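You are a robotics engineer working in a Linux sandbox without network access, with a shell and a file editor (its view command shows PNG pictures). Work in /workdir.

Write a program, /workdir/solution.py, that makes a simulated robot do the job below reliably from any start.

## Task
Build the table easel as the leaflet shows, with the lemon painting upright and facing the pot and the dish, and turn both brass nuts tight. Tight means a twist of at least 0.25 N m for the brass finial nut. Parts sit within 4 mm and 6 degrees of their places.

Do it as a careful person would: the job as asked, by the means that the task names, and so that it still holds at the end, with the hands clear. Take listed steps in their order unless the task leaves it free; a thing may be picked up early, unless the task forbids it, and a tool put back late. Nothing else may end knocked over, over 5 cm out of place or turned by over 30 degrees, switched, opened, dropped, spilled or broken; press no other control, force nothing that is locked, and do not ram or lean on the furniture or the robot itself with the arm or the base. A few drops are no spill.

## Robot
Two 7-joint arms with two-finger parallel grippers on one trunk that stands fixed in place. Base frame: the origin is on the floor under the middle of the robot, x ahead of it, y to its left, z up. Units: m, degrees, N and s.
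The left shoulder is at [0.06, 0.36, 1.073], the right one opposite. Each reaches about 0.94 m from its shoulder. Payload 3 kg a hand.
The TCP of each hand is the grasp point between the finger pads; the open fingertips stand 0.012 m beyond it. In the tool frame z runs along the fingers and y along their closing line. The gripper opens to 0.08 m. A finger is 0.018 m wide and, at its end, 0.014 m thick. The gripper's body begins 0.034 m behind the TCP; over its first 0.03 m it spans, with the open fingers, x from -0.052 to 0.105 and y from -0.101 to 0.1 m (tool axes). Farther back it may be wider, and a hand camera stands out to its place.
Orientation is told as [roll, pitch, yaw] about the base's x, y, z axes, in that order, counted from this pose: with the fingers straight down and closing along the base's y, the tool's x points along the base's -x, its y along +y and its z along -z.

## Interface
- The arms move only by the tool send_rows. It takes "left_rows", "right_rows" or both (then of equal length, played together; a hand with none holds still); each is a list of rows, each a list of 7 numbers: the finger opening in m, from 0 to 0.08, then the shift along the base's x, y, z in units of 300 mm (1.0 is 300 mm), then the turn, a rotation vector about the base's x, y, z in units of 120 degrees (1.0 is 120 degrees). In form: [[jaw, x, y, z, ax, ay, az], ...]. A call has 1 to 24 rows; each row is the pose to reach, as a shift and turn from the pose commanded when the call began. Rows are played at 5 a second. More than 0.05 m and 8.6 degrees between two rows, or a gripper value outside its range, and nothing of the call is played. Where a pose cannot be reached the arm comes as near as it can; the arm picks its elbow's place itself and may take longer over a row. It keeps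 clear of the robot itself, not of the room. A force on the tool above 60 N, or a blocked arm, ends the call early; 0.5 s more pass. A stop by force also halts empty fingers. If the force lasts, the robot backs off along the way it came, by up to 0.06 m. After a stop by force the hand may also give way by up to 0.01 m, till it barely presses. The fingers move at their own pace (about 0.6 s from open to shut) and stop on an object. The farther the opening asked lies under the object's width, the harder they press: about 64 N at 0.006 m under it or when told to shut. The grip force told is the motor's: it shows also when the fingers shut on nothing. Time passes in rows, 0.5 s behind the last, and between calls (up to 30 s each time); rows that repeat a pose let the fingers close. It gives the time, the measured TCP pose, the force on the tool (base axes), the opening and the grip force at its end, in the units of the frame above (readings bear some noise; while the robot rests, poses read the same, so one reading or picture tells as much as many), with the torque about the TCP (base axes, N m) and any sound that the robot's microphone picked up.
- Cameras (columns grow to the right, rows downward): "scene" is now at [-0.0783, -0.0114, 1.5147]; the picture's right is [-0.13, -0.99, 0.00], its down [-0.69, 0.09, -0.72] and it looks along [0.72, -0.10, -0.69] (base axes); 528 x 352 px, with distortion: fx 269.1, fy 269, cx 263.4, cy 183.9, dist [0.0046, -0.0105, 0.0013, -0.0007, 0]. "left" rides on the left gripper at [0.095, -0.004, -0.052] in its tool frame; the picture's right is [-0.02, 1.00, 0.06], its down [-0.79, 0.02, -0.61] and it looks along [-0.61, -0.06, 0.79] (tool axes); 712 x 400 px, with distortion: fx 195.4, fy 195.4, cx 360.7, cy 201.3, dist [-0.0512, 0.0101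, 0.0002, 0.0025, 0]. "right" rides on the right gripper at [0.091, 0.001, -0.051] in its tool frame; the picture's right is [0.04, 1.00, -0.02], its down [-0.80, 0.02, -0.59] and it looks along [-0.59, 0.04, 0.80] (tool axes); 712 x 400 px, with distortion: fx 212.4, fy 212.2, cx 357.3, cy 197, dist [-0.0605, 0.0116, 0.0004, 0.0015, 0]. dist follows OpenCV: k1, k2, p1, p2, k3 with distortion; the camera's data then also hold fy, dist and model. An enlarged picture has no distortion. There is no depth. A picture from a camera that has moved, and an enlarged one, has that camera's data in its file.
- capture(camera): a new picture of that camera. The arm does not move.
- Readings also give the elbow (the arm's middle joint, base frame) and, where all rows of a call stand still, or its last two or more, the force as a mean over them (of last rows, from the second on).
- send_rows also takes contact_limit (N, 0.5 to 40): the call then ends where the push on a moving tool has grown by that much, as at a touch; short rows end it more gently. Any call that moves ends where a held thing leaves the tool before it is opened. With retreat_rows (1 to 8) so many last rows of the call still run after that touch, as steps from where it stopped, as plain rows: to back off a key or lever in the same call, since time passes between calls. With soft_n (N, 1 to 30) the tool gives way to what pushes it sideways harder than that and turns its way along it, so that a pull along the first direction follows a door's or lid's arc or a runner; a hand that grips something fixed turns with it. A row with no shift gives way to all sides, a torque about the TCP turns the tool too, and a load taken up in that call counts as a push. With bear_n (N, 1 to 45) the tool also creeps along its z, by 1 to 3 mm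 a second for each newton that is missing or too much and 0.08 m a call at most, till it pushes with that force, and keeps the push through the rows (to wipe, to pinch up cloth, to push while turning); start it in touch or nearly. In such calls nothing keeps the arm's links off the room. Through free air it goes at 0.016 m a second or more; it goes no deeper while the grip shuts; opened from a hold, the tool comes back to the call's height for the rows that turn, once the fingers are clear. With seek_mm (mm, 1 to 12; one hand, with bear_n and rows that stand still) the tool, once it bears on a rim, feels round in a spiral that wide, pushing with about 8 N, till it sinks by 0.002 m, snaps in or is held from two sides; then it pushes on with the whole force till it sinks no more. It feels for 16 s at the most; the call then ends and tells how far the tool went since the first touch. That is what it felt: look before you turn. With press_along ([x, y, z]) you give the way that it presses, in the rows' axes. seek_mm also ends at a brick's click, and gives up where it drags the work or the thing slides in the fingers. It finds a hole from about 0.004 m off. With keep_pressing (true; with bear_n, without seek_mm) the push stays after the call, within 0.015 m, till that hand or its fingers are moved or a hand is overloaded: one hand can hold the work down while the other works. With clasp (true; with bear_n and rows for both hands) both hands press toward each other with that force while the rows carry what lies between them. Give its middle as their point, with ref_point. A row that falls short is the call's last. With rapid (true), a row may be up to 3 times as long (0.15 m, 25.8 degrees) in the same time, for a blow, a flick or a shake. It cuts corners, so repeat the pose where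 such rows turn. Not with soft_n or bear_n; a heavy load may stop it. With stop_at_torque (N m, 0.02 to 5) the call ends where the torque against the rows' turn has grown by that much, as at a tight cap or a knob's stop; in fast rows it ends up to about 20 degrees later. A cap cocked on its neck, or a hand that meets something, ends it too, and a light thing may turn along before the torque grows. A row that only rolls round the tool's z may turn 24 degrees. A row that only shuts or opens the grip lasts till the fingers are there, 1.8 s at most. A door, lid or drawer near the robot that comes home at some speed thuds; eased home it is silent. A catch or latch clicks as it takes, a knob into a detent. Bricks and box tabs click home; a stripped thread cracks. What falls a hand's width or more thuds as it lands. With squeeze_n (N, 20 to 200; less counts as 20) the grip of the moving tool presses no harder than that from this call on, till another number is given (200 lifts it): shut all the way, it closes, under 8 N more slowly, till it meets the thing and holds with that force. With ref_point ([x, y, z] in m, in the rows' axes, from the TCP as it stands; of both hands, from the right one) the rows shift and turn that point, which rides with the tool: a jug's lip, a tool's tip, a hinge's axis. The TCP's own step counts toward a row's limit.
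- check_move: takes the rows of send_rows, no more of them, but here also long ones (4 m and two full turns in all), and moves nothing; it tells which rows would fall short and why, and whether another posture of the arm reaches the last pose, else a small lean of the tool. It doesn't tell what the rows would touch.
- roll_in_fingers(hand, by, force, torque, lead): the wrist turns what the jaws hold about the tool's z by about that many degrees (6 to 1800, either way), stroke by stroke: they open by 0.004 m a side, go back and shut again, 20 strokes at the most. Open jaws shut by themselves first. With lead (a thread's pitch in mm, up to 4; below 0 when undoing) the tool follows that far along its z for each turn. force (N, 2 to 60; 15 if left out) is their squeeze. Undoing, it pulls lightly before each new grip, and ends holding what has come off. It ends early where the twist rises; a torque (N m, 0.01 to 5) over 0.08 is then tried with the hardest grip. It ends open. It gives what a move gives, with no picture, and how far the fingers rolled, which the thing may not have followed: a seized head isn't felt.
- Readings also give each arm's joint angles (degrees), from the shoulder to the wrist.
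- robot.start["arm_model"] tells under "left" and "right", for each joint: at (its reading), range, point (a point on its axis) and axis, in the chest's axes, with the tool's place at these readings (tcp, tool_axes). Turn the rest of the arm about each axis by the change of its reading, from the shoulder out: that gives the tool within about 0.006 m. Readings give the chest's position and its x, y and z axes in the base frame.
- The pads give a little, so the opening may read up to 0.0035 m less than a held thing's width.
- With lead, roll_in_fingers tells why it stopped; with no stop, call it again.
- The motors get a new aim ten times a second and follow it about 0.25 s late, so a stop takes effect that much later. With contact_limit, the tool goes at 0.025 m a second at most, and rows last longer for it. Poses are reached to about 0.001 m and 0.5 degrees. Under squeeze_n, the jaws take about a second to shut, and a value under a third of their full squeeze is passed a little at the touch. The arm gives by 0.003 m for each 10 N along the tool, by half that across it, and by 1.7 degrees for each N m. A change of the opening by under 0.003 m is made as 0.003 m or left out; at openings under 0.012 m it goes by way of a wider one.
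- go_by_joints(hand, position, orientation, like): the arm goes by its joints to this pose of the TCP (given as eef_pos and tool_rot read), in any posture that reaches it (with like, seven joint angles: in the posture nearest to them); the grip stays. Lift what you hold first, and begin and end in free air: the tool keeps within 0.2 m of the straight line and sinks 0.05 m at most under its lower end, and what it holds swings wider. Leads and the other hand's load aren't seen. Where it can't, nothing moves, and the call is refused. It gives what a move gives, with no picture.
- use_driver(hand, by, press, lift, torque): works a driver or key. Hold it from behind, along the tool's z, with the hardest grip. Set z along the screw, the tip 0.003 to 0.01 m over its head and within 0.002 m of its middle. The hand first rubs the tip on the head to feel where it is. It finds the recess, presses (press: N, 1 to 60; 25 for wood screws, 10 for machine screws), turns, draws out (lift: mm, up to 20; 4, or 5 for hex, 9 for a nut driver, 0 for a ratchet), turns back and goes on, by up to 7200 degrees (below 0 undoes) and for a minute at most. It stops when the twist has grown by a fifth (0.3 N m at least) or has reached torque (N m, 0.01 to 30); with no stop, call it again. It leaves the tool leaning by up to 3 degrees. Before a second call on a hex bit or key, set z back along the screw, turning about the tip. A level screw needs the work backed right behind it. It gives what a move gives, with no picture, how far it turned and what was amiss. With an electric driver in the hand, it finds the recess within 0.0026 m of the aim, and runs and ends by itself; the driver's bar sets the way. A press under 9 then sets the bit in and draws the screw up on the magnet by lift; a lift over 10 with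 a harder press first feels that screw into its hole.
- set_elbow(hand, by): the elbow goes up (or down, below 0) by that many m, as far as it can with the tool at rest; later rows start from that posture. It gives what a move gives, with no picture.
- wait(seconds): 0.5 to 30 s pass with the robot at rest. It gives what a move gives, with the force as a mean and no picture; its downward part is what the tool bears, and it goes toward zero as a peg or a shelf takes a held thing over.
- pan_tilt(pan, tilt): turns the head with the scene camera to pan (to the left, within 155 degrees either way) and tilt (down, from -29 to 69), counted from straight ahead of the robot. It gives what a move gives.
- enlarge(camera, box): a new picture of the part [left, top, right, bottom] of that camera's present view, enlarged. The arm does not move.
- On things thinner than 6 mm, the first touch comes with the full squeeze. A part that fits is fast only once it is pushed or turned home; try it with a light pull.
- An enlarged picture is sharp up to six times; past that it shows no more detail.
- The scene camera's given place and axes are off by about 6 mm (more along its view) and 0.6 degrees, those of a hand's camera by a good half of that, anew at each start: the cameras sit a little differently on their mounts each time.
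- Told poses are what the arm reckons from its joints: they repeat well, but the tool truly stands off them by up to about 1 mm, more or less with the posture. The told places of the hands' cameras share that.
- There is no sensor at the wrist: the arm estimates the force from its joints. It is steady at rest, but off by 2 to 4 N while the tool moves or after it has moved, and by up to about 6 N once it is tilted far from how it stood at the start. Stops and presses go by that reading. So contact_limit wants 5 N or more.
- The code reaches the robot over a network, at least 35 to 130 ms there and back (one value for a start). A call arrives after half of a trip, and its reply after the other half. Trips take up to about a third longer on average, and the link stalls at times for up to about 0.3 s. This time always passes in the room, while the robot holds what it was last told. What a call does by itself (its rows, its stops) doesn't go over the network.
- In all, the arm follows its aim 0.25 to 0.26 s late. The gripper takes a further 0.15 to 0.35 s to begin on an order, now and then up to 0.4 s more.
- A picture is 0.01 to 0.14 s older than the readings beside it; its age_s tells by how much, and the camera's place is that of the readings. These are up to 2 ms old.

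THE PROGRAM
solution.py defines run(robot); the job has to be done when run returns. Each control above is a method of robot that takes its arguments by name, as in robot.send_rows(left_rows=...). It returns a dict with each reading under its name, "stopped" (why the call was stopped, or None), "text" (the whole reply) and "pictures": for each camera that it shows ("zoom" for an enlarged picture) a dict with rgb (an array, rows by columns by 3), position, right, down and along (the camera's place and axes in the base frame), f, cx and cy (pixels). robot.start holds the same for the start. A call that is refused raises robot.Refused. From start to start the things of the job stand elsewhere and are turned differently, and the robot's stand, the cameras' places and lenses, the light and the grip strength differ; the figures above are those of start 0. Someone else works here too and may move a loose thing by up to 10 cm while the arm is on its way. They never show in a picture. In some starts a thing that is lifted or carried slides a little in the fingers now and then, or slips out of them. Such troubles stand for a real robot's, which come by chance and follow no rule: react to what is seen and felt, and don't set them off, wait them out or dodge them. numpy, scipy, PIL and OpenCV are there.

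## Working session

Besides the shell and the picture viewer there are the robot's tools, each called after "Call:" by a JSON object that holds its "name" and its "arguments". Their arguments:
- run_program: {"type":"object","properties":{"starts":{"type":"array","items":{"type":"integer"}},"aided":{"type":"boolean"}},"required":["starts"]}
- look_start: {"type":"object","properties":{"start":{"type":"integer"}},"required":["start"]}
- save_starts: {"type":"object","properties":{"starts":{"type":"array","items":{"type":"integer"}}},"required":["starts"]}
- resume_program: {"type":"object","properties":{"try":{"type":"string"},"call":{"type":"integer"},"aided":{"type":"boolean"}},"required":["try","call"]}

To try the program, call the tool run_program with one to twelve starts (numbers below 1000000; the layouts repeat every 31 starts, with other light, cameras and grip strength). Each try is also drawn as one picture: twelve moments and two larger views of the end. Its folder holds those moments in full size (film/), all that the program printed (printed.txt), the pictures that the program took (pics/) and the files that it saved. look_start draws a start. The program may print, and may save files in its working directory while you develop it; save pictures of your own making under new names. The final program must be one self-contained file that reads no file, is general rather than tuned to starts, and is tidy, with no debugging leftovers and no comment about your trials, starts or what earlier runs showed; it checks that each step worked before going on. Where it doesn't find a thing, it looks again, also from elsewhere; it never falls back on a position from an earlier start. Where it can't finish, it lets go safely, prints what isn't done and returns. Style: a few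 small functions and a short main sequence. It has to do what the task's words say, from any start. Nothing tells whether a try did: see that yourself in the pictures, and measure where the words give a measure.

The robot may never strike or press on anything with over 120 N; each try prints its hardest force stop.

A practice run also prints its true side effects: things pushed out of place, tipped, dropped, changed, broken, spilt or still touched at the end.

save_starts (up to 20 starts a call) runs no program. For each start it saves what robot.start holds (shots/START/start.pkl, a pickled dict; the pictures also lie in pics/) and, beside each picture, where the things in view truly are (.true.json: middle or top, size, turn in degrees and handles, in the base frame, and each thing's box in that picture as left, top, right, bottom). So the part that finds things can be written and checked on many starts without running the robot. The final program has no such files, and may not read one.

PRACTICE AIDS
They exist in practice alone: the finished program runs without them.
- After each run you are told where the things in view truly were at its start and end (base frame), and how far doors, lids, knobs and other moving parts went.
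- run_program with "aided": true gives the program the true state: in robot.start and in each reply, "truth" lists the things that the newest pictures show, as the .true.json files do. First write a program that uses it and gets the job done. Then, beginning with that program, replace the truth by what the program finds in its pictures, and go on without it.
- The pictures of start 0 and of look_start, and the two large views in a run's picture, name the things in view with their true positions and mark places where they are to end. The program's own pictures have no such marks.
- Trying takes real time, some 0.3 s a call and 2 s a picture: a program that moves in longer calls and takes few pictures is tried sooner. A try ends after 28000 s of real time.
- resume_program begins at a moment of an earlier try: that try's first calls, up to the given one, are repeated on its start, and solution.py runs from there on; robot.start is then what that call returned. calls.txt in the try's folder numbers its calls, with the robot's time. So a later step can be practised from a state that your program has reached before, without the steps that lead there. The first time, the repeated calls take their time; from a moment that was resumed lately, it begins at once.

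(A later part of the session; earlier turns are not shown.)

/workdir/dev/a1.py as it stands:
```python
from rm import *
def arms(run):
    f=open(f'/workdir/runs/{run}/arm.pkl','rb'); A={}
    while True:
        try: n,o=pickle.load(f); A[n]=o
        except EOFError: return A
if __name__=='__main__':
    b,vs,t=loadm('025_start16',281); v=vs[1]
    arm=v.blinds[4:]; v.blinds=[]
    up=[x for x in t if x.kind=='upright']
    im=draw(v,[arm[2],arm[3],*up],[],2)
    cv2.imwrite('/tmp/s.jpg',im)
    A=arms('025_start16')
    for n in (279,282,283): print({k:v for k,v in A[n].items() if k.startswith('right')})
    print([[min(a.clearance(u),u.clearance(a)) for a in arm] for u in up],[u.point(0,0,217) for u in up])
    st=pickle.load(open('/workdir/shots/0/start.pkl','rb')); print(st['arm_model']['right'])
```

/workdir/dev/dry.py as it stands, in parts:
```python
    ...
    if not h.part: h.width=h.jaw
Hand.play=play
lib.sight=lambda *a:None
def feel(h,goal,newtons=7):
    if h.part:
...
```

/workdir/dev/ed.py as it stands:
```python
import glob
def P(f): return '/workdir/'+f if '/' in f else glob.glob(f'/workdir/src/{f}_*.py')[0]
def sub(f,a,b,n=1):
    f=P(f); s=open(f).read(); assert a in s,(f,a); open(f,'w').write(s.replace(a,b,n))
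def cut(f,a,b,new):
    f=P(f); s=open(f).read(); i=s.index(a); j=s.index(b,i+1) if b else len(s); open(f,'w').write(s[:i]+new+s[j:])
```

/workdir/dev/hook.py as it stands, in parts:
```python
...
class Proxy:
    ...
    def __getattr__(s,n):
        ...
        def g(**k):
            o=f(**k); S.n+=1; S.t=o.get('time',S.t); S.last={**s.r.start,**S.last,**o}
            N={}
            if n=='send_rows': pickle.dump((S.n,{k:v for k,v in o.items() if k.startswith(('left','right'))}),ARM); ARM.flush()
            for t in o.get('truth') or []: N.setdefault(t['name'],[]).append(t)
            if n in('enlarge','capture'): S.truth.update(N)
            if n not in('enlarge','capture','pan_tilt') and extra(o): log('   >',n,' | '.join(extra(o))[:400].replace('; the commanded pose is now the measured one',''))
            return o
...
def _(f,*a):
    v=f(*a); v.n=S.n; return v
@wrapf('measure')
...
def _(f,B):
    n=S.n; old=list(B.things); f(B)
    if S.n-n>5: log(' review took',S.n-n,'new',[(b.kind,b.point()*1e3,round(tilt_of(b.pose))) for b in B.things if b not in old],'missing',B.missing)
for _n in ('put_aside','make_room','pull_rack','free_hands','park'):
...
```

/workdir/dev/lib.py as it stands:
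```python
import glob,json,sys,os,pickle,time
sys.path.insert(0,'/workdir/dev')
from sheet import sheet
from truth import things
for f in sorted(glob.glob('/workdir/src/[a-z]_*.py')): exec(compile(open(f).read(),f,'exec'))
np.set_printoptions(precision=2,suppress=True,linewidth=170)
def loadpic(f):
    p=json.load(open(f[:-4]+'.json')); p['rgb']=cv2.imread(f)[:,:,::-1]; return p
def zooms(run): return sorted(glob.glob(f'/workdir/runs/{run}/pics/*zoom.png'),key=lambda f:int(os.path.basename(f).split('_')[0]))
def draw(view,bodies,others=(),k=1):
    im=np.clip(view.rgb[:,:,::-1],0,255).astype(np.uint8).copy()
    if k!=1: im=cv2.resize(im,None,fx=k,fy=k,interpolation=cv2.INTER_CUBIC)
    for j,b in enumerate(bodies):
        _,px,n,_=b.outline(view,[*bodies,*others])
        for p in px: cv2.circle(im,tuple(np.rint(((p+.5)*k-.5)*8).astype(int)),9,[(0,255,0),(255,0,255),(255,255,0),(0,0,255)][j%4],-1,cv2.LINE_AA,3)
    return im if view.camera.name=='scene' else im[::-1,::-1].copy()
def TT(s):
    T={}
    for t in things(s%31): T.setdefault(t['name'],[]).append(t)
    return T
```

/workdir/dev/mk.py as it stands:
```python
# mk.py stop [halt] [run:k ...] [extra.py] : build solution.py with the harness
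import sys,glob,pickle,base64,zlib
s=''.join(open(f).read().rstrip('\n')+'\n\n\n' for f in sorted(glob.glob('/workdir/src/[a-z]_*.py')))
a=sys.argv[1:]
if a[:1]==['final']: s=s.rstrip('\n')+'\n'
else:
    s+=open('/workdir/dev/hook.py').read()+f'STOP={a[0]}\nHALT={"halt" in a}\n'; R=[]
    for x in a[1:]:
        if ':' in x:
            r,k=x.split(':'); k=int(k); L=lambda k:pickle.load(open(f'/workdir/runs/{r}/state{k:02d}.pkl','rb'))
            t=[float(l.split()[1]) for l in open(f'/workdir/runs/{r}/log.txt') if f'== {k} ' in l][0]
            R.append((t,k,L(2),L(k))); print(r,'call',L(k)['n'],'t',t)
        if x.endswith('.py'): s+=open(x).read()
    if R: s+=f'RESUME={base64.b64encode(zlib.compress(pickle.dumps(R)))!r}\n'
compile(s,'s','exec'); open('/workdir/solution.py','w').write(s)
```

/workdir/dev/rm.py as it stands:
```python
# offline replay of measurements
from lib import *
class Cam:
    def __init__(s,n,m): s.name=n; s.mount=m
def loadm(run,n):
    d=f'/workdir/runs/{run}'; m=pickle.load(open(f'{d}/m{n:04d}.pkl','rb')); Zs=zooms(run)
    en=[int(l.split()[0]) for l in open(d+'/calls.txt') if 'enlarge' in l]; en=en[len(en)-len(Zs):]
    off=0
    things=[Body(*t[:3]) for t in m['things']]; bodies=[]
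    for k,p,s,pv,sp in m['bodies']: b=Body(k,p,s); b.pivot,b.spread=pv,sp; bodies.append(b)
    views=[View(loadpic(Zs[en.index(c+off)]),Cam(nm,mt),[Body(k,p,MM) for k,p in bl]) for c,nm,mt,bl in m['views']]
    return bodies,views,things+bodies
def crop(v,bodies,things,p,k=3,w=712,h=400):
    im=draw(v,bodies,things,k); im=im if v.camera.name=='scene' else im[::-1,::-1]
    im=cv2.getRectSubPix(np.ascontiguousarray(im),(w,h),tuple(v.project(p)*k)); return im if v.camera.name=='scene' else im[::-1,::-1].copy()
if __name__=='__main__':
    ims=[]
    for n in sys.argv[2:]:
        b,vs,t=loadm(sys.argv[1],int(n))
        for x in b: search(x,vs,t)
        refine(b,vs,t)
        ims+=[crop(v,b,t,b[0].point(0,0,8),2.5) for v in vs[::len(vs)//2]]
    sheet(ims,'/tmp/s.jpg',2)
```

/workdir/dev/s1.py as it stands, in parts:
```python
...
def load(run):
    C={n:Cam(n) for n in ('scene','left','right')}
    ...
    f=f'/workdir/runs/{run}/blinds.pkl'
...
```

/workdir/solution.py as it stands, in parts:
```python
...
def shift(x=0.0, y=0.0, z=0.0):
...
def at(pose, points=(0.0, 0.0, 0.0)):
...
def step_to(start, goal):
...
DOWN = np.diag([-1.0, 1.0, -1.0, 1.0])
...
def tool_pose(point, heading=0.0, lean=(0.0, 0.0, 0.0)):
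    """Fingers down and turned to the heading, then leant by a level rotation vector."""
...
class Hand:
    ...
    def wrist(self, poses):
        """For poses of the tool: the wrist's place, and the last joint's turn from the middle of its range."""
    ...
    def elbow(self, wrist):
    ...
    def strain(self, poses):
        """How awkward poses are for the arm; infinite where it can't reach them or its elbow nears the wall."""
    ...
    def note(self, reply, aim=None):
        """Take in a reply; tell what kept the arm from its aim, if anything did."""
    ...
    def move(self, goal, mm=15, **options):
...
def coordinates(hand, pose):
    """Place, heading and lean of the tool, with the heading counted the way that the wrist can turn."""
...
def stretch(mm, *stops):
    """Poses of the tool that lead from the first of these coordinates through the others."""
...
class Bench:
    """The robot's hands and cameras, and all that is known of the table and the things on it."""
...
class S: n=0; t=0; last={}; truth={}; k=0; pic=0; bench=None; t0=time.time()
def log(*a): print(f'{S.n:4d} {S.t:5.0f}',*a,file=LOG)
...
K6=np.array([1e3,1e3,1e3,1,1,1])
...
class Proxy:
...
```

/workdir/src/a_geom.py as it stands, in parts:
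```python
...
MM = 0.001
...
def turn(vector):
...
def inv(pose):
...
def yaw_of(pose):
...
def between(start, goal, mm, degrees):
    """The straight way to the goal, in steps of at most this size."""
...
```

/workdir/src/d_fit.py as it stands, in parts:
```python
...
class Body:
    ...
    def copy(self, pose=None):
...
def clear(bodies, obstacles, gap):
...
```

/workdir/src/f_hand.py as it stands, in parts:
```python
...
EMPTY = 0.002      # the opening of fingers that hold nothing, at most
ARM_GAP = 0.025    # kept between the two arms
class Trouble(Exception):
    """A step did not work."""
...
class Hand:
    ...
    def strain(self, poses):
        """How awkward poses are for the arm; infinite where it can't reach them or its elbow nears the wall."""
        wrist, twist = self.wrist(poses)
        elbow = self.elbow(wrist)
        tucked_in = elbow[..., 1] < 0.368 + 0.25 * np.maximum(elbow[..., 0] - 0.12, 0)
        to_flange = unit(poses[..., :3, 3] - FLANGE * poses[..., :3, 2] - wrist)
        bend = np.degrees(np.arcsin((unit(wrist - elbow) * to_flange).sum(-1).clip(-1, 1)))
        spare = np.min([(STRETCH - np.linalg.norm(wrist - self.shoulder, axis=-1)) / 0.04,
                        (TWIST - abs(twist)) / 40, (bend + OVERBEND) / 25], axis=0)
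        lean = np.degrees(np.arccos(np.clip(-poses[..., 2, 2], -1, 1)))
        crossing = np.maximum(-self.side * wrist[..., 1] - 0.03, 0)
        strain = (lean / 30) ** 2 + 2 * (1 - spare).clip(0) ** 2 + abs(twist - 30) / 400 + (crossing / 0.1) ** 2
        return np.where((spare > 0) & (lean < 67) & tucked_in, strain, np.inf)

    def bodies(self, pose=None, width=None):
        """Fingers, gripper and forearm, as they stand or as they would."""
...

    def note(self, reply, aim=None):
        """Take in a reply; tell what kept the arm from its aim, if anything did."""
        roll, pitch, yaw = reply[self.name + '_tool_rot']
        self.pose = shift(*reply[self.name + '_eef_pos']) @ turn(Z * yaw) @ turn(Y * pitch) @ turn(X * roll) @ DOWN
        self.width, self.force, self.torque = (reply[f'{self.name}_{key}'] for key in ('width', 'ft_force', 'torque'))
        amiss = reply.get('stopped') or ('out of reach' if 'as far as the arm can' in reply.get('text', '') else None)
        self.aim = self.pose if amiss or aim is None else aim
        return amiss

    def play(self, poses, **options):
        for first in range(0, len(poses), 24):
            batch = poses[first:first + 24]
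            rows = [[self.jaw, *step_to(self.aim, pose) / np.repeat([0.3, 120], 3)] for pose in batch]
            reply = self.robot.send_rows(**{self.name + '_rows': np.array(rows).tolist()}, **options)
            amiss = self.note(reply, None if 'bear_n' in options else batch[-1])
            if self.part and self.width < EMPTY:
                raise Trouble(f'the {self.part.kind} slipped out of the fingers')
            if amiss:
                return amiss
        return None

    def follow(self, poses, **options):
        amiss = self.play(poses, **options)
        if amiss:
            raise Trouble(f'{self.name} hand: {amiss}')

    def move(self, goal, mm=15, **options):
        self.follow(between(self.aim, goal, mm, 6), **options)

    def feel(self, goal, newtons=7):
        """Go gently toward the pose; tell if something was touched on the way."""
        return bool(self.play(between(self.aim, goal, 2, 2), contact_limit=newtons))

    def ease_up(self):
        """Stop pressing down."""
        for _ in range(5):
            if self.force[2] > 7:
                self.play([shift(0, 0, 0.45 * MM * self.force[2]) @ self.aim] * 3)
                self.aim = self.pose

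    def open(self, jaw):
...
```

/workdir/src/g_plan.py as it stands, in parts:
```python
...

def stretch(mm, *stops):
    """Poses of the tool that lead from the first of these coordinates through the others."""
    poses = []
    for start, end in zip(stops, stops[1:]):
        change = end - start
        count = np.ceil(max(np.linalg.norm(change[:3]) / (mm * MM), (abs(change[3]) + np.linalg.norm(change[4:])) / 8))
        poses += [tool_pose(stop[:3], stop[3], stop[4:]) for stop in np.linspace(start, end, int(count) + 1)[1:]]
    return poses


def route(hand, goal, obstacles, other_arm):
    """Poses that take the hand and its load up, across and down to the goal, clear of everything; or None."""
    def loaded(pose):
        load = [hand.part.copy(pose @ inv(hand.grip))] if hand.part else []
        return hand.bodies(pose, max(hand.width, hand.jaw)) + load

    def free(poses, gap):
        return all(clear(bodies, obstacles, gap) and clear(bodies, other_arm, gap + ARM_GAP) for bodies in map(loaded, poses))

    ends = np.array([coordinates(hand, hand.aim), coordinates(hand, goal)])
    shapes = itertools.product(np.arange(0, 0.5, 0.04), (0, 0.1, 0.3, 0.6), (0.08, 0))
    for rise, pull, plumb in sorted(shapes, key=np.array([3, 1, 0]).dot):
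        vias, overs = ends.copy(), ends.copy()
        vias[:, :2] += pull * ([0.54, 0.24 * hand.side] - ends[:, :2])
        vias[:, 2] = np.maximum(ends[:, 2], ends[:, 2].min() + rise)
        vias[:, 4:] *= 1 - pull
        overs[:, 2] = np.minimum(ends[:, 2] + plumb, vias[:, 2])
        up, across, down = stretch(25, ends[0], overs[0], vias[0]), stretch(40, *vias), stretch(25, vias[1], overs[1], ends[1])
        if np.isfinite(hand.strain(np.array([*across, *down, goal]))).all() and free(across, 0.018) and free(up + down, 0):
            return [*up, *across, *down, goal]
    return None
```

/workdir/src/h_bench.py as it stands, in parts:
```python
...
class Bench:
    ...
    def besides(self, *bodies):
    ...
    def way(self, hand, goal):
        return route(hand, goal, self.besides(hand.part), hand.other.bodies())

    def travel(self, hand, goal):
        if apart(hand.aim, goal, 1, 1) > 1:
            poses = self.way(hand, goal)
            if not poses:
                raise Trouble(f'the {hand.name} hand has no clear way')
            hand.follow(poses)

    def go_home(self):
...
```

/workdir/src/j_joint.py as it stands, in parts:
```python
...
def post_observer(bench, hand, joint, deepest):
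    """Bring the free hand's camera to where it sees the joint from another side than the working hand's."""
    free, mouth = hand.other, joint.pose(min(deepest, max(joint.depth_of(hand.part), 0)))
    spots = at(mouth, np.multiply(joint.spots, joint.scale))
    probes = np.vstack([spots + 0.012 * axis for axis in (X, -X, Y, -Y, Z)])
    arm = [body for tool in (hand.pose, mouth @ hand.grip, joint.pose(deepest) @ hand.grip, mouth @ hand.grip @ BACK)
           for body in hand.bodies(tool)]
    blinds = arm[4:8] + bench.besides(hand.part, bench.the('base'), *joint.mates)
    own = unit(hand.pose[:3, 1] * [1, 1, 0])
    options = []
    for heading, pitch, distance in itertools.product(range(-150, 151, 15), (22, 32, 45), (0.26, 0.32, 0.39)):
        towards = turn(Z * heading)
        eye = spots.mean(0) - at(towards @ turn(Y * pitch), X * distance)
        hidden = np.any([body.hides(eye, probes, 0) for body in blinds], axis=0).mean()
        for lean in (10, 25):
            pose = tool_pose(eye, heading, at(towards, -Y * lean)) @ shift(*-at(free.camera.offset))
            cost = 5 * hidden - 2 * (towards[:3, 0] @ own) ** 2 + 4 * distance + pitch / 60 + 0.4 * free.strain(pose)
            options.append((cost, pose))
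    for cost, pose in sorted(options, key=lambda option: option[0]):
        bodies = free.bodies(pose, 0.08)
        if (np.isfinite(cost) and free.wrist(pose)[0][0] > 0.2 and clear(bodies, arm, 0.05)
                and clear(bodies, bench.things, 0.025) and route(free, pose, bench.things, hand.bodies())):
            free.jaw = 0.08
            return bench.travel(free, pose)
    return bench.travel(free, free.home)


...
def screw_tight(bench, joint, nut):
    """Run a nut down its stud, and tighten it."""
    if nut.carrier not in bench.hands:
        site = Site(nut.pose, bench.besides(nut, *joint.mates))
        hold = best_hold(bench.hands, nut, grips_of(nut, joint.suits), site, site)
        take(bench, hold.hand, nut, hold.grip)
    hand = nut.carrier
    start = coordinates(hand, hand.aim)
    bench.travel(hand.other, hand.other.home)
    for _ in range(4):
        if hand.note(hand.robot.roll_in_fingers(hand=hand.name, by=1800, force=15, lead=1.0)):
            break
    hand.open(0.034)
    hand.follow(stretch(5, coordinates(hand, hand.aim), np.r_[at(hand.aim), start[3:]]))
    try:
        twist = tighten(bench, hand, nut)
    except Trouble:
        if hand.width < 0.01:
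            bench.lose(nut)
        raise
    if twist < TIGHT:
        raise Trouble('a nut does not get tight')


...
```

```bash
cd /workdir/dev && python -c "
from a1 import *
for r,ns in (('036_start131',range(296,358)),):
    A=arms(r); last=None
    for n in ns:
        if n in A and A[n]['left_eef_pos']!=last:
            a=A[n]; last=a['left_eef_pos']; print(n,a['left_eef_pos'],a['left_tool_rot'],a['left_elbow'],[round(x) for x in a['left_joint angles']])
s=pickle.load(open('../runs/036_start131/state02.pkl','rb'))
for k,p,sc,c in s['things'][:3]: print(k,p[:3,3]*1000,round(yaw_of(p)))
A=arms('036_start124')
for n in range(425,448):
    if n in A: a=A[n]; print(n,a['left_eef_pos'],a['left_tool_rot'],a['left_elbow'],[round(x) for x in a['left_joint angles']])
s=pickle.load(open('../runs/036_start124/state02.pkl','rb'))
for k,p,sc,c in s['things'][:3]: print(k,p[:3,3]*1000,round(yaw_of(p)))
"
```

```text
296 [0.5889, 0.3446, 0.7874] [-0.4, -30.1, -28.7] [0.2819, 0.351, 1.3128] [0, 28, 6, 128, 110, 10, -132]
297 [0.6179, 0.0571, 0.8048] [-0.5, -29.4, -11.4] [0.239, 0.166, 1.2659] [52, 40, -15, 120, 48, -6, -18]
298 [0.6178, 0.0572, 0.8049] [-0.5, -29.4, -11.4] [0.239, 0.166, 1.2659] [52, 40, -15, 120, 48, -6, -18]
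301 [0.6204, 0.0566, 0.8034] [-0.4, -29.9, -10.9] [0.239, 0.164, 1.263] [52, 40, -16, 119, 48, -6, -17]
304 [0.6204, 0.0568, 0.8033] [-0.4, -29.9, -10.9] [0.24, 0.1639, 1.263] [52, 40, -16, 119, 48, -6, -17]
305 [0.6205, 0.0569, 0.8034] [-0.4, -29.9, -10.9] [0.24, 0.1639, 1.263] [52, 40, -16, 119, 48, -6, -17]
306 [0.6204, 0.0568, 0.8034] [-0.4, -29.9, -10.9] [0.24, 0.1639, 1.263] [52, 40, -16, 119, 48, -6, -17]
307 [0.6196, 0.057, 0.8042] [-0.4, -29.9, -10.9] [0.24, 0.1639, 1.263] [52, 40, -16, 119, 48, -6, -17]
310 [0.6214, 0.0573, 0.8168] [-0.4, -30.1, -11.9] [0.235, 0.1682, 1.271] [53, 38, -16, 120, 47, -6, -18]
311 [0.6305, 0.0555, 0.8161] [-0.3, -30.1, -11.9] [0.2378, 0.1659, 1.2659] [53, 40, -17, 118, 47, -4, -17]
312 [0.6309, 0.0553, 0.8177] [0.2, -30.1, -12.2] [0.234, 0.1622, 1.2662] [54, 40, -19, 118, 46, -4, -17]
313 [0.6317, 0.0552, 0.817] [0.3, -30.1, -12.1] [0.235, 0.162, 1.2649] [54, 40, -19, 118, 46, -4, -17]
314 [0.6469, 0.052, 0.8165] [-0.7, -29.5, -12.1] [0.243, 0.164, 1.2599] [52, 41, -19, 115, 45, -2, -16]
315 [0.6472, 0.0516, 0.8166] [-0.7, -29.3, -12.1] [0.2429, 0.164, 1.2591] [53, 41, -19, 115, 45, -1, -16]
316 [0.6472, 0.0518, 0.8166] [-0.7, -29.4, -12.1] [0.2429, 0.164, 1.2591] [53, 41, -19, 115, 45, -1, -16]
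317 [0.6476, 0.0516, 0.8164] [-0.7, -29.4, -12.1] [0.2429, 0.164, 1.2591] [53, 41, -19, 115, 45, -1, -16]
318 [0.6259, 0.057, 0.8561] [-0.7, -29.4, -12.1] [0.2129, 0.172, 1.2921] [59, 34, -25, 122, 43, 0, -14]
319 [0.6263, 0.0567, 0.8559] [-0.7, -29.5, -12.1] [0.2131, 0.1719, 1.2911] [59, 34, -24, 121, 43, 0, -14]
320 [0.5886, 0.0649, 0.8476] [0.2, -34.8, -13.5] [0.2241, 0.194, 1.3011] [49, 31, -10, 130, 44, -16, -18]
321 [0.6137, 0.0589, 0.8105] [0.2, -34.7, -13.4] [0.2552, 0.1859, 1.2691] [44, 39, -6, 123, 41, -17, -16]
322 [0.6427, 0.0513, 0.8082] [0.2, -33.9, -13.6] [0.259, 0.175, 1.2539] [46, 42, -11, 117, 41, -11, -16]
323 [0.6141, 0.0594, 0.8108] [0.2, -34.8, -13.5] [0.255, 0.1858, 1.2689] [44, 39, -6, 123, 40, -17, -16]
324 [0.5885, 0.0648, 0.8477] [0.2, -34.7, -13.5] [0.223, 0.1938, 1.302] [49, 31, -10, 130, 43, -15, -17]
325 [0.5894, 0.0651, 0.847] [0.2, -34.7, -13.5] [0.223, 0.1929, 1.302] [49, 31, -10, 130, 43, -15, -17]
326 [0.5895, 0.0651, 0.847] [0.2, -34.7, -13.5] [0.223, 0.1929, 1.302] [49, 31, -10, 130, 43, -15, -17]
328 [0.5896, 0.0654, 0.8469] [0.2, -34.7, -13.4] [0.223, 0.1929, 1.302] [49, 31, -10, 130, 43, -15, -17]
331 [0.5897, 0.0652, 0.8468] [0.2, -34.7, -13.5] [0.223, 0.1929, 1.302] [49, 31, -10, 130, 43, -15, -17]
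332 [0.5897, 0.0655, 0.8468] [0.2, -34.7, -13.5] [0.224, 0.1941, 1.3019] [49, 31, -10, 130, 43, -15, -17]
333 [0.5894, 0.0657, 0.847] [0.2, -34.7, -13.5] [0.224, 0.1941, 1.3019] [49, 31, -10, 130, 43, -15, -17]
334 [0.5393, 0.3296, 1.1806] [-0.1, -0.1, -0.2] [0.0639, 0.2611, 1.3841] [126, 24, -132, 118, 18, 79, -12]
335 [0.5394, 0.3296, 1.1804] [-0.1, -0.1, -0.2] [0.0639, 0.2611, 1.3841] [126, 24, -132, 118, 18, 79, -12]
338 [0.54, 0.3297, 1.1803] [-0.1, -0.1, -0.2] [0.0639, 0.2611, 1.3841] [126, 24, -132, 118, 18, 79, -12]
339 [0.6807, 0.0537, 1.0045] [-0.7, -4.7, 174.6] [0.337, 0.3649, 1.2449] [163, -51, -116, 80, -43, 81, -138]
340 [0.6862, 0.0424, 0.9571] [0.0, -5.1, 167.1] [0.3579, 0.368, 1.205] [164, -60, -112, 78, -52, 82, -142]
341 [0.6822, 0.0431, 0.9128] [0.0, -5.0, 167.1] [0.365, 0.3741, 1.1901] [163, -62, -114, 81, -54, 78, -140]
342 [0.6822, 0.0431, 0.9127] [0.0, -5.1, 167.1] [0.365, 0.3741, 1.1901] [163, -62, -114, 81, -54, 78, -140]
343 [0.6839, 0.0412, 0.9125] [-0.1, -4.6, 167.0] [0.3652, 0.372, 1.188] [163, -63, -114, 81, -55, 78, -140]
344 [0.6842, 0.0412, 0.9124] [0.1, -4.4, 167.1] [0.3649, 0.373, 1.1882] [163, -63, -114, 81, -55, 77, -140]
345 [0.6843, 0.0412, 0.9124] [0.1, -4.4, 167.1] [0.3649, 0.373, 1.1882] [163, -63, -114, 81, -55, 77, -140]
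346 [0.6844, 0.0413, 0.9123] [0.1, -4.3, 167.1] [0.3649, 0.373, 1.1882] [163, -63, -114, 81, -55, 77, -140]
347 [0.6899, 0.0405, 0.9118] [0.1, -3.2, 166.8] [0.3659, 0.3729, 1.187] [163, -63, -114, 80, -56, 76, -140]
348 [0.6894, 0.0406, 0.9117] [0.2, -3.5, 166.8] [0.3659, 0.3729, 1.187] [163, -63, -114, 80, -56, 76, -140]
349 [0.6892, 0.0406, 0.912] [0.1, -3.5, 166.9] [0.3659, 0.3729, 1.187] [163, -63, -114, 80, -56, 76, -140]
350 [0.6847, 0.0421, 0.9119] [0.0, -4.1, 167.3] [0.3649, 0.3751, 1.1889] [163, -63, -113, 81, -55, 77, -140]
351 [0.6829, 0.043, 0.9119] [0.0, -4.6, 167.2] [0.3649, 0.3751, 1.1889] [163, -63, -113, 82, -55, 77, -140]
352 [0.6824, 0.043, 0.9098] [0.0, -4.6, 167.2] [0.365, 0.3763, 1.1879] [163, -63, -113, 82, -55, 77, -140]
353 [0.6851, 0.0426, 0.9543] [0.0, -4.7, 167.2] [0.3587, 0.3719, 1.2031] [163, -60, -111, 79, -53, 81, -141]
356 [0.5733, 0.2667, 1.1424] [0.3, 1.1, -34.3] [0.1258, 0.427, 1.3858] [82, -17, -65, 115, -16, 74, -12]
357 [0.5763, 0.2707, 1.1502] [0.4, 0.8, -27.9] [0.124, 0.4221, 1.387] [80, -16, -64, 114, -15, 75, -7]
base [763.71 -25.33 755.75] -72
table [ 522.26 -450.89  731.1 ] -2
leaflet [938.04 114.11 731.1 ] -92
425 [0.5388, 0.3302, 1.1774] [-0.1, -0.8, 0.1] [0.057, 0.2891, 1.392] [-41, -20, 39, 119, 13, 76, -7]
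426 [0.5389, 0.3301, 1.1774] [-0.1, -0.8, 0.1] [0.057, 0.2891, 1.392] [-41, -20, 39, 119, 13, 76, -7]
429 [0.565, -0.0773, 0.8557] [-0.1, -35.9, -12.8] [0.1369, 0.101, 1.2559] [-96, -44, 142, 118, 36, -1, 12]
430 [0.5651, -0.0771, 0.8556] [-0.1, -35.9, -12.8] [0.1369, 0.101, 1.2559] [-96, -44, 142, 118, 36, -1, 12]
431 [0.5651, -0.0773, 0.8556] [-0.1, -35.9, -12.8] [0.1369, 0.101, 1.2559] [-96, -44, 142, 118, 36, -1, 12]
432 [0.565, -0.0773, 0.8556] [-0.1, -35.9, -12.8] [0.1369, 0.101, 1.2559] [-96, -44, 142, 118, 36, -1, 12]
433 [0.564, -0.0772, 0.8562] [-0.1, -36.0, -12.8] [0.1369, 0.101, 1.2559] [-96, -44, 142, 118, 36, -1, 12]
434 [0.5651, -0.0769, 0.8548] [0.0, -36.1, -12.8] [0.1379, 0.1002, 1.2552] [-96, -44, 142, 118, 36, -1, 12]
435 [0.5651, -0.0769, 0.8549] [0.0, -36.1, -12.8] [0.1379, 0.1002, 1.2552] [-96, -44, 142, 118, 36, -1, 12]
436 [0.5905, -0.0828, 0.8181] [0.0, -36.1, -12.8] [0.168, 0.091, 1.223] [-103, -50, 148, 111, 36, -2, 11]
437 [0.6249, -0.0901, 0.8103] [0.3, -35.0, -13.3] [0.1899, 0.0898, 1.2028] [-107, -54, 148, 103, 34, 2, 11]
438 [0.5904, -0.0826, 0.8179] [-0.1, -36.1, -12.8] [0.168, 0.0909, 1.223] [-103, -50, 148, 111, 36, -2, 11]
439 [0.5648, -0.0766, 0.8549] [-0.3, -35.8, -12.8] [0.1392, 0.1019, 1.2559] [-96, -44, 143, 118, 36, -1, 11]
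440 [0.5655, -0.0766, 0.8547] [-0.2, -35.7, -12.8] [0.1389, 0.1009, 1.2558] [-96, -44, 143, 118, 36, -1, 12]
441 [0.5656, -0.0767, 0.8546] [-0.3, -35.7, -12.8] [0.1389, 0.1009, 1.2558] [-96, -44, 143, 118, 36, -1, 12]
442 [0.5655, -0.0767, 0.8546] [-0.3, -35.7, -12.8] [0.1389, 0.1009, 1.2558] [-96, -44, 143, 118, 36, -1, 12]
443 [0.5655, -0.0767, 0.8546] [-0.2, -35.7, -12.8] [0.1389, 0.1009, 1.2558] [-96, -44, 143, 118, 36, -1, 12]
446 [0.5496, 0.1979, 1.0394] [-0.6, -6.8, -5.4] [0.1221, 0.397, 1.3908] [-103, 12, 123, 133, -15, 48, 24]
447 [0.5543, 0.1989, 1.0531] [-0.5, -6.1, -5.2] [0.1229, 0.398, 1.3908] [-102, 12, 122, 130, -15, 51, 24]
base [779.87 -79.05 767.24] -114
table [ 480.4  -482.96  742.8 ] -7
leaflet [947.43  83.16 742.8 ] -103
```

```bash
cd /workdir/dev && python -c "
from a1 import *
st=pickle.load(open('/workdir/shots/0/start.pkl','rb'))
for s in ('left','right'):
  m=st['arm_model'][s]
  for k,v in m.items():
    if isinstance(v,list) and isinstance(v[0],dict):
        for j in v: print(list(j.values()))
    else: print(k,v)
print([k for k in st])
for r,ns in (('036_start124',(366,367,368)),('036_start128',(471,472,655,656)),('036_start130',(333,334))):
    A=arms(r)
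    for n in ns:
        a=A[n]; print(n,a['right_eef_pos'],a['right_tool_rot'],a['right_elbow'],[round(x) for x in a['right_joint angles']])
"
```

```text
at [31.74, -15.08, 9.47, 132.18, 2.69, 62.72, 39.62]
range [[-164.0, 164.0], [-99.0, 99.0], [-164.0, 164.0], [6.0, 174.0], [-164.0, 164.0], [-33.0, 179.0], [-209.0, 119.0]]
point [[0.06, 0.36, 0.0], [0.06, 0.36, 0.0], [-0.0099, 0.4032, 0.3051], [0.0498, 0.3504, 0.3263], [0.3392, 0.1056, 0.2236], [0.3392, 0.1056, 0.2236], [0.4071, 0.0495, 0.1166]]
axis [[0.0, 0.0, -1.0], [0.526, 0.8505, 0.0], [0.2213, -0.1368, -0.9656], [0.654, 0.7553, 0.0428], [-0.6847, 0.5668, 0.4582], [0.6381, 0.77, 0.001], [-0.0007, -0.0008, 1.0]]
slides [False, False, False, False, False, False, False]
tcp [0.4071, 0.0496, 0.0166]
tool_axes [[-1.0, 0.0005, -0.0007], [0.0005, 1.0, 0.0008], [0.0007, 0.0008, -1.0]]
at [0.9, -22.63, 2.74, 152.07, 1.33, 50.44, 2.56]
range [[-164.0, 164.0], [-99.0, 99.0], [-164.0, 164.0], [6.0, 174.0], [-164.0, 164.0], [-33.0, 179.0], [-209.0, 119.0]]
point [[0.06, -0.36, 0.0], [0.06, -0.36, 0.0], [-0.0616, -0.3619, 0.2917], [0.0144, -0.3568, 0.3234], [0.3629, -0.3392, 0.143], [0.3629, -0.3392, 0.143], [0.451, -0.3353, 0.0362]]
axis [[0.0, 0.0, 1.0], [-0.0157, 0.9999, 0.0], [-0.3847, -0.006, 0.923], [-0.0598, 0.998, -0.0184], [0.7713, 0.0345, -0.6356], [-0.0451, 0.999, -0.0005], [0.0018, -0.0005, -1.0]]
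slides [False, False, False, False, False, False, False]
tcp [0.4512, -0.3353, -0.0638]
tool_axes [[-1.0, -0.0005, -0.0018], [-0.0005, 1.0, -0.0005], [0.0018, -0.0005, -1.0]]
['stopped', 'text', 'time', 'left_eef_pos', 'left_tool_rot', 'left_ft_force', 'left_torque', 'left_width', 'left_grasp_force', 'left_joint angles', 'left_elbow', 'right_eef_pos', 'right_tool_rot', 'right_ft_force', 'right_torque', 'right_width', 'right_grasp_force', 'right_joint angles', 'right_elbow', 'chest position', 'chest axes', 'head pan, tilt', 'pictures', 'arm_model']
366 [0.614, -0.0868, 0.8274] [-4.9, -28.9, -9.1] [0.1879, -0.1341, 1.27] [73, 41, -42, 124, 8, 8, 45]
367 [0.6138, -0.0867, 0.8274] [-4.9, -29.0, -9.1] [0.187, -0.1332, 1.2699] [73, 41, -42, 124, 8, 8, 45]
368 [0.6144, -0.0871, 0.8311] [-4.9, -29.0, -9.1] [0.1861, -0.1341, 1.272] [73, 41, -43, 124, 8, 8, 45]
471 [0.6158, -0.0876, 0.8278] [-4.0, -29.8, -9.3] [0.3481, -0.505, 1.0199] [138, -99, -94, 121, -129, 94, 88]
472 [0.6158, -0.0876, 0.8278] [-4.0, -29.8, -9.3] [0.3481, -0.505, 1.0199] [138, -99, -94, 121, -129, 94, 88]
655 [0.5579, -0.2394, 0.7942] [0.6, 0.8, 31.9] [0.2848, -0.4769, 1.279] [138, -41, -129, 129, -56, 38, 19]
656 [0.6684, 0.0031, 0.9815] [1.0, 1.9, 48.0] [0.3781, -0.366, 1.1491] [164, -76, -90, 77, -75, 95, 13]
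333 [0.5883, -0.0847, 0.8343] [-0.6, -29.1, -14.1] [0.163, -0.1269, 1.2769] [80, 40, -45, 129, 21, 6, 39]
334 [0.5885, -0.0856, 0.8346] [-0.6, -29.1, -14.0] [0.1631, -0.1272, 1.2779] [79, 40, -45, 129, 21, 5, 39]
```

```bash
cd /workdir/dev && cat > /tmp/x.py <<'E'
def like(h,pose):
    w,t=h.wrist(pose); o=w-h.shoulder; q=list(S.last.get(h.name+'_joint angles'))
    return [float(x) for x in (-h.side*np.degrees(np.arctan2(o[1],o[0])),q[1],0,q[3],0,q[5],t-45)]
def run(robot):
    r=Proxy(robot); B=Bench(r); S.last=dict(robot.start)
    def go(h,goal,n=3):
        P=stretch(40,coordinates(h,h.aim),coordinates(h,goal)); t0=S.t; T=time.time(); k=0
        for p in P[::-n][::-1]:
            e=Rotation.from_matrix((p@DOWN)[:3,:3]).as_euler('xyz',degrees=True); L=like(h,p); k+=1
            try: h.note(r.go_by_joints(hand=h.name,position=at(p).tolist(),orientation=e.tolist(),like=L),p)
            except r.Refused as x: log('REF',x)
        l=S.last; log(h.name,k,f'{S.t-t0:.1f}s {time.time()-T:.1f}',step_to(h.pose,goal)*K6,np.array(l[h.name+'_joint angles']).round(),np.array(L)[[0,6]],(np.array(l[h.name+'_elbow'])-h.elbow(h.wrist(goal)[0]))*1e3,round(float(h.strain(goal)),1))
    a,b=B.hands
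    for h in (b,a):
        s=h.side
        go(h,h.home)
        for p in (tool_pose([.62,.05*s,.93],-11,[-6,-29,0]),tool_pose([.59,.345*s,.93],-29*s,[-14*s,-26,0]),tool_pose([.59,.345*s,.93],29*s,[14*s,-26,0]),tool_pose([.68,.04*s,.98],-190*s),tool_pose([.7,.25*s,1.18],-90*s,X*10*s),tool_pose([.5,.2*s,1.0],-60*s,[-20*s,-12,0])):
            go(h,p)
        h.move(shift(0,0,.03)@h.aim); log('rows',step_to(h.pose,h.aim)*K6,np.array(S.last[h.name+'_joint angles']).round())
        go(h,h.home)
    log(S.last['text'])
E
python mk.py 99; cat xlib.py /tmp/x.py >> ../solution.py; cat /tmp/dry1.txt /tmp/dry2.txt | sed 's/!gr-upright//g' | grep -E '!|FAIL' | grep -oE '^[0-9]+|[A-Za-z0-9]+ +!\S+|FAIL.*' | tr '\n' ' '
```

```text
16 Rbr20 !fo-upright FAIL fit ('peg', -1) no grip on the peg serves 20 Rbr25 !fo-upright 24 Rbr30 !gr-rack 29 Rbr45 !gr-rack 
```

Call:
{"name": "run_program", "arguments": {"starts": [3], "aided": true}}

```text
start 3: the program ran to its end; ended at 106 s after 78 calls; force stops 0; side effects: none; picture: runs/037_start3/film.png
truly, at the start (base frame, m): easel base middle [0.726, 0.083, 0.757], turned -75.0 degrees; easel upright middle [0.877, -0.062, 0.851], turned 109.0 degrees; easel brace middle [0.826, -0.079, 0.787], turned -71.0 degrees; ledge peg middle [0.638, -0.279, 0.749], turned -32.0 degrees; easel upright middle [0.894, -0.111, 0.851], turned 109.0 degrees; easel brace middle [0.843, -0.128, 0.787], turned -71.0 degrees; ledge peg middle [0.595, 0.024, 0.749], turned 143.0 degrees; easel ledge middle [0.762, 0.444, 0.753], turned 175.0 degrees; lemon painting middle [0.579, 0.29, 0.79], turned 127.0 degrees; dark clamp bar middle [0.751, 0.239, 0.752], turned -157.0 degrees; easel head rail middle [0.762,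 0.319, 0.751], turned 4.0 degrees; blue water pot middle [0.742, -0.155, 0.764], turned 12.0 degrees; white paint dish middle [0.721, -0.238, 0.753], turned -31.0 degrees; brass finial nut middle [0.72, -0.106, 0.751], turned -117.0 degrees; brass finial nut middle [0.603, -0.152, 0.751], turned -69.0 degrees; slotted block middle [0.579, 0.29, 0.754], turned -53.0 degrees
truly, at the end (base frame, m): easel base middle [0.726, 0.083, 0.757], turned -75.0 degrees; easel upright middle [0.877, -0.062, 0.851], turned 109.0 degrees; easel brace middle [0.826, -0.079, 0.787], turned -71.0 degrees; ledge peg middle [0.638, -0.279, 0.749], turned -32.0 degrees; easel upright middle [0.894, -0.111, 0.851], turned 109.0 degrees; easel brace middle [0.843, -0.128, 0.787], turned -71.0 degrees; ledge peg middle [0.595, 0.024, 0.749], turned 143.0 degrees; easel ledge middle [0.762, 0.444, 0.753], turned 175.0 degrees; lemon painting middle [0.579, 0.29, 0.79], turned 127.0 degrees; dark clamp bar middle [0.751, 0.239, 0.752], turned -157.0 degrees; easel head rail middle [0.762, 0.319, 0.751], turned 4.0 degrees; blue water pot middle [0.742, -0.155, 0.764], turned 12.0 degrees; white paint dish middle [0.721, -0.238, 0.753], turned -31.0 degrees; brass finial nut middle [0.72, -0.106, 0.751], turned -117.0 degrees; brass finial nut middle [0.603, -0.152, 0.751], turned -69.0 degrees; slotted block middle [0.579, 0.29, 0.754], turned -53.0 degrees
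```

```bash
cd /workdir && cut -c1-220 runs/037_start3/log.txt | grep -v '^left_\|^right_'
```

```text
   6     4 right 2 2.4s 1.5 [ 0.   0.5 -0.2  0.   0.  -0.1] [  2. -15.   1. 118.   0.  76.   3.] [3.6 3.6] [-0.3  1.   0.3] 0.0
  10     9 right 4 5.3s 3.6 [ 0.   0.1 -0.3  0.2 -0.3  0.3] [ 59.  22. -30. 121. -29.  20.  70.] [36.1 40.6] [-22.2  25.7   0. ] 1.1
  13    15 right 3 6.0s 3.9 [-0.1  0.1 -0.1  0.1 -0.1  0. ] [-44.   8.  50. 143.  51.   8. -74.] [ -4.8 -27.8] [ -4.4 -12.1   1.1] 1.0
  17    22 right 4 6.7s 4.6 [ 0.1 -0.1  0.2 -0.2 -0.3 -0.1] [ 51.   8. -52. 143. -49.  10.  77.] [ 8.8 31. ] [-6.3 14.2  1.2] 1.1
  28    36 right 11 14.1s 9.2 [ 0.1  0.   0.  -0.   0.1  0. ] [  22.   31.    6.   88.   -4.   61. -161.] [  27.3 -162.7] [  5.2 -10.1   0.1] 0.4
  33    42 right 5 5.9s 3.9 [-0.7  0.  -0.3 -0.2  0.   0.1] [ 17.  18.  -5.  78.  -8.  86. -77.] [ 14.2 -85.9] [-0.3  1.2  0.7] 0.3
  36    46 right 3 4.5s 3.0 [ 0.1 -0.3 -0.2 -0.1  0.   0.1] [ 33. -14. -15. 151.  26.  27. -63.] [ 10.7 -37.1] [ -1.3 -20.3  -0.3] 0.7
  37    47 rows [-0.1  0.4 -0.1  0.  -0.  -0. ] [ 31. -18. -13. 149.  22.  32. -60.]
  41    52 right 4 4.6s 3.1 [ 0.  -0.3  0.5 -0.1  0.3 -0.1] [  4. -15.  -0. 119.   0.  76.   4.] [3.6 3.6] [-1.3 -0.9  0.6] 0.0
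  43    55 left 2 2.9s 1.7 [-0.4  0.4  0.2  0.   0.   0. ] [  5. -14.  -1. 118.  -0.  76.   4.] [3.6 3.6] [0.6 2.  0.4] 0.0
  47    61 left 4 6.2s 3.9 [ 0.5 -0.1 -0.3 -0.1  0.2  0.2] [ 52.  21. -24. 126. -14.   6.  34.] [32.2 18.7] [-16.8 -25.   -0.8] 1.1
  50    67 left 3 5.9s 3.7 [-0.6  0.8  0.5  0.1 -0.1  0.1] [-42.   8.  47. 143.  52.   8. -75.] [ -4.8 -27.8] [-3.4 10.1  1. ] 1.0
  54    74 left 4 7.0s 4.4 [-0.1  0.5  0.1 -0.2 -0.1  0.2] [ 51.   8. -52. 143. -50.  10.  78.] [ 8.8 31. ] [ -6.2 -14.1   1.1] 1.1
  65    89 left 11 14.9s 8.8 [ 0.  -0.2 -0.3  0.1 -0.2  0.1] [  22.   31.    6.   88.   -3.   61. -161.] [  27.3 -162.7] [ 5.3 10.3 -1. ] 0.4
  70    96 left 5 6.7s 3.7 [-0.3  0.9 -0.4 -0.1  0.2 -0.1] [ 19.  18.  -8.  78.  -7.  86. -78.] [ 14.2 -85.9] [-1.  -4.3  0.4] 0.3
  73   100 left 3 4.5s 2.7 [0.2 0.5 0.3 0.  0.1 0.1] [ 32. -14. -14. 151.  26.  27. -64.] [ 10.7 -37.1] [-1.4 19.3 -0.6] 0.7
  74   101 rows [-0.1  0.6  0.3 -0.1  0.1  0.1] [ 30. -18. -13. 149.  22.  32. -60.]
  78   106 left 4 4.6s 2.8 [ 0.4 -0.1  0.2  0.1 -0.2 -0.1] [  4. -14.  -0. 118.   0.  76.   4.] [3.6 3.6] [0.9 0.1 0.4] 0.0
  78   106 time: 105.8
chest position: [-0.0001, -0.0, 1.0733]
chest axes: [[1.0, 0.0, 0.0], [0.0, 1.0, -0.0001], [0.0, 0.0001, 1.0]]
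head pan, tilt: [0.1, 43.1]
```

```bash
cd /workdir/dev && python - <<'E'
from ed import *
sub('f','''        tucked_in = elbow[..., 1] < 0.368 + 0.25 * np.maximum(elbow[..., 0] - 0.12, 0)
''','')
sub('f','''        crossing = np''','''        tucked_in = elbow[..., 1] + 0.0008 * lean < 0.368 + 0.25 * np.maximum(elbow[..., 0] - 0.12, 0)
        crossing = np''')
cut('f','    def note(self','    def move(self','''    def note(self, reply, aim=None):
        """Take in a reply; tell what kept the arm from its aim, if anything did."""
        position, (roll, pitch, yaw), self.joints, self.width, self.force, self.torque = (
            reply[f'{self.name}_{key}'] for key in ('eef_pos', 'tool_rot', 'joint angles', 'width', 'ft_force', 'torque'))
        self.pose = shift(*position) @ turn(Z * yaw) @ turn(Y * pitch) @ turn(X * roll) @ DOWN
        amiss = reply.get('stopped') or ('out of reach' if 'as far as the arm can' in reply.get('text', '') else None)
        self.aim = self.pose if amiss or aim is None else aim
        if self.part and self.width < EMPTY:
            raise Trouble(f'the {self.part.kind} slipped out of the fingers')
        return amiss

    def play(self, poses, **options):
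        for first in range(0, len(poses), 24):
            batch = poses[first:first + 24]
            rows = [[self.jaw, *step_to(self.aim, pose) / np.repeat([0.3, 120], 3)] for pose in batch]
            reply = self.robot.send_rows(**{self.name + '_rows': np.array(rows).tolist()}, **options)
            amiss = self.note(reply, None if 'bear_n' in options else batch[-1])
            if amiss:
                return amiss
        return None

    def follow(self, poses, **options):
        amiss = self.play(poses, **options)
        if amiss:
            raise Trouble(f'{self.name} hand: {amiss}')

    def swing(self, pose):
        """Go a short way by the joints, into the posture with the elbow up and the arm not wound."""
        wrist, twist = self.wrist(pose)
        x, y, _ = wrist - self.shoulder
        like = np.array(self.joints, float)
        like[::2] = -self.side * np.degrees(np.arctan2(y, x)), 0, 0, twist - 45
        angles = Rotation.from_matrix((pose @ DOWN)[:3, :3]).as_euler('xyz', degrees=True)
        try:
            amiss = self.note(self.robot.go_by_joints(
                hand=self.name, position=at(pose).tolist(), orientation=angles.tolist(), like=like.tolist()), pose)
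        except self.robot.Refused:
            amiss = self.play(between(self.aim, pose, 30, 6))
        if amiss:
            raise Trouble(f'{self.name} hand: {amiss}')

''')
cut('g','def route',None,'''def route(hand, goal, obstacles):
    """Legs that take the hand and its load up, in, across, out and down to the goal, clear of everything; or None."""
    def loaded(pose):
        load = [hand.part.copy(pose @ inv(hand.grip))] if hand.part else []
        return hand.bodies(pose, max(hand.width, hand.jaw)) + load

    def free(poses, gap):
        return all(clear(bodies, obstacles, gap) and clear(bodies, other_arm, gap + ARM_GAP) for bodies in map(loaded, poses))

    ends, other_arm = np.array([coordinates(hand, hand.aim), coordinates(hand, goal)]), hand.other.bodies()
    shapes = itertools.product(np.arange(0, 0.5, 0.04), (0, 0.1, 0.3, 0.6), (0.08, 0))
    for rise, pull, plumb in sorted(shapes, key=np.array([3, 1, 0]).dot):
        vias, overs = ends.copy(), ends.copy()
        vias[:, :2] += pull * ([0.56, 0.28 * hand.side] - ends[:, :2])
        vias[:, 2] = np.maximum(ends[:, 2], ends[:, 2].min() + rise)
        vias[:, 4:] *= 1 - pull
        overs[:, 2] = np.minimum(ends[:, 2] + plumb, vias[:, 2])
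        stops = [ends[0], overs[0], *vias, overs[1], ends[1]]
        up, inward, across, outward, down = map(stretch, stops, stops[1:], (25, 30, 40, 30, 25))
        if (np.isfinite(hand.strain(np.array([*across, *outward, *down, goal]))).all()
                and free([tool_pose(vias[0, :3], vias[0, 3], vias[0, 4:]), *across], 0.018)
                and free(inward + outward, 0.005) and free(up + down, 0)):
            return up, inward, across, outward, [*down, goal]
    return None
''')
cut('g','def stretch','def route','''def stretch(start, end, mm):
    """Poses of the tool that lead from one set of coordinates to another."""
    change = end - start
    count = np.ceil(max(np.linalg.norm(change[:3]) / (mm * MM), (abs(change[3]) + np.linalg.norm(change[4:])) / 8))
    return [tool_pose(stop[:3], stop[3], stop[4:]) for stop in np.linspace(start, end, int(count) + 1)[1:]]


''')
sub('j','stretch(5, coordinates(hand, hand.aim), np.r_[at(hand.aim), start[3:]])','stretch(coordinates(hand, hand.aim), np.r_[at(hand.aim), start[3:]], 5)')
sub('j','route(free, pose, bench.things, hand.bodies())','bench.way(free, pose)')
sub('h','return route(hand, goal, self.besides(hand.part), hand.other.bodies())','return route(hand, goal, self.besides(hand.part))')
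sub('h','''            poses = self.way(hand, goal)
            if not poses:
                raise Trouble(f'the {hand.name} hand has no clear way')
            hand.follow(poses)
''','''            legs = self.way(hand, goal)
            if not legs:
                raise Trouble(f'the {hand.name} hand has no clear way')
            hand.follow(legs[0])
            for leg in legs[1:-1]:
                for pose in reversed(leg[::-4]):
                    hand.swing(pose)
            hand.follow(legs[-1])
''')
sub('dev/dry.py','Hand.play=play','Hand.play=play\ndef swing(h,p): ROWS[0]+=7; h.pose=h.aim=p\nHand.swing=swing')
sub('dev/hook.py',"if n=='send_rows': pickle","if n in('send_rows','go_by_joints'): pickle")
sub('dev/hook.py',"            o=f(**k); S.n+=1;","            try: o=f(**k)\n            except s.Refused as e: log('!! REFUSED',n,str(e)[:200]); raise\n            S.n+=1;")
sub('dev/hook.py',"""    n=S.n; old=list(B.things); f(B)
    if S.n-n>5: log(' review took',S.n-n,""","""    n=S.pic; old=list(B.things); f(B)
    if S.pic-n>6: log(' review took',S.pic-n,""")
sub('dev/hook.py',"v=f(*a); v.n=S.n; return v","v=f(*a); v.n=S.n; S.pic+=1; return v")
E
cat s4.py; grep -n -A14 '== 3 ' ../runs/036_start125/log.txt | cut -c1-200; grep -h scale ../runs/036_*/log.txt | cut -c1-90
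```

```text
from s1 import *
for s in sys.argv[1:]:
    run=os.path.basename(glob.glob(f'/workdir/runs/01[13]*start{s}')[0]); vs=load(run)
    B=Bench.__new__(Bench); B.things,B.missing,B.fitted,B.level,B.scale=[],list(KIT),{},.74,.965e-3
    B.head=vs[0].camera
    find_base(B,vs); find_room(B,vs); t=B.the('table')
    print(int(s)%31,s,t.point()[:2],round(yaw_of(t.pose),1),'shoulder in table frame',t.local(np.array([.06,.36,.74]))[:2].round(),'home',t.local(np.array([.42,.27,.74]))[:2].round(),'base',t.local(B.the('base').point())[:2].round())
22:  79   146 == 3 fit upright -1 real 182 cpu 22
23-  83   150   meas | upr [ 0.1  0.4 -0.  -0.2 -0.2 -1.8] a98T[-0.2  0.6  0.4]t0
24-  85   157   feel right False short [ 0.5 -0.3  0.3] F [0.8, 1.6, 2.0]
25-  86   159  grip right upright 15.3/15.3 [  0.4  -0.5 185.7] [107.4  -0.4  -0.    0. ] 65.1
26-  91   168   meas | upr [-0.4 -0.8  1.  -0.2  0.2 -0. ] a81,87T[-0.6  0.   2.4]t0
27-  96   169   meas | upr [-0.3 -0.3 -0.7 -0.   0.   0.1] a99,86,70,79T[ 0.  -0.3  1.6]t0 | bas [ 0.2 -0.7  0.1  0.   0.  -0.1] a99,0,100,99T[-0.2 -0.4  0.2]t0
28- 100   174   line [0.5 1.  0.5] [ 0.8  1.1 -0. ] [-0.  -0.2 -0. ]
29- 101   178   feel right True short [ 0.4  0.1 -5.8] F [-1.4, 1.4, 0.8]
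30- 101   178  advance upright from [-0.  -0.2  2.1 -0.   0.2 -0. ] to 27 got 20.4
31- 107   182   meas | upr [ 0.2  0.   1.9 -0.1 -0.   0. ] a77,86,65,81T[-0.7 -0.8  2.2]t0 | bas [ 0.1 -0.1  0.3  0.   0.  -0. ] a95,100,100,98T[-0.2 -0.5  0.4]t0
32- 107   182  SITS upright [-0.1 -0.   1.7  0.1 -0.1  0.1]
33- 107   182 == 4 fit upright 1 real 226 cpu 24
34- 114   195   meas | upr [ 1.6 -0.3 -0.  -0.1  0.2  1.7] a97T[1.3 0.1 0.2]t0
35- 116   202   feel right False short [-0.4  0.6  0.8] F [0.3, 1.1, 2.2]
36- 117   204  grip right upright 15.3/15.3 [ -0.3   0.7 185.4] [19.   1.5 -4.4  0. ] 64.8
  23    46  scale 0.9398511827624414 level 0.7428000365540532 [] basT[-1.1 -0.   1. ]t0 ta
  23    44  scale 0.9661190276929831 level 0.7396000182770406 [] basT[-0.3 -0.1  0.2]t0 ta
  23    42  scale 0.9366760089021604 level 0.7332000913850357 [] basT[-0.5  0.2  0.4]t0 ta
  23    45  scale 0.9331204172259941 level 0.7454000913850357 [] basT[0.7 0.7 0.5]t0 tab l
  23    44  scale 0.9643699169194686 level 0.7403000182770405 [] basT[-0.3  0.  -0.2]t0 ta
  23    42  scale 0.9553891173059145 level 0.7386000365540533 [] basT[ 0.9 -0.   1. ]t0 ta
  23    45  scale 0.9615367537653385 level 0.7472000182770405 [] basT[ 1.2 -0.2 -0.3]t0 ta
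  23    43  scale 0.9489821424616246 level 0.7311000365540532 [] basT[-0.3 -0.3  0.4]t0 ta
```

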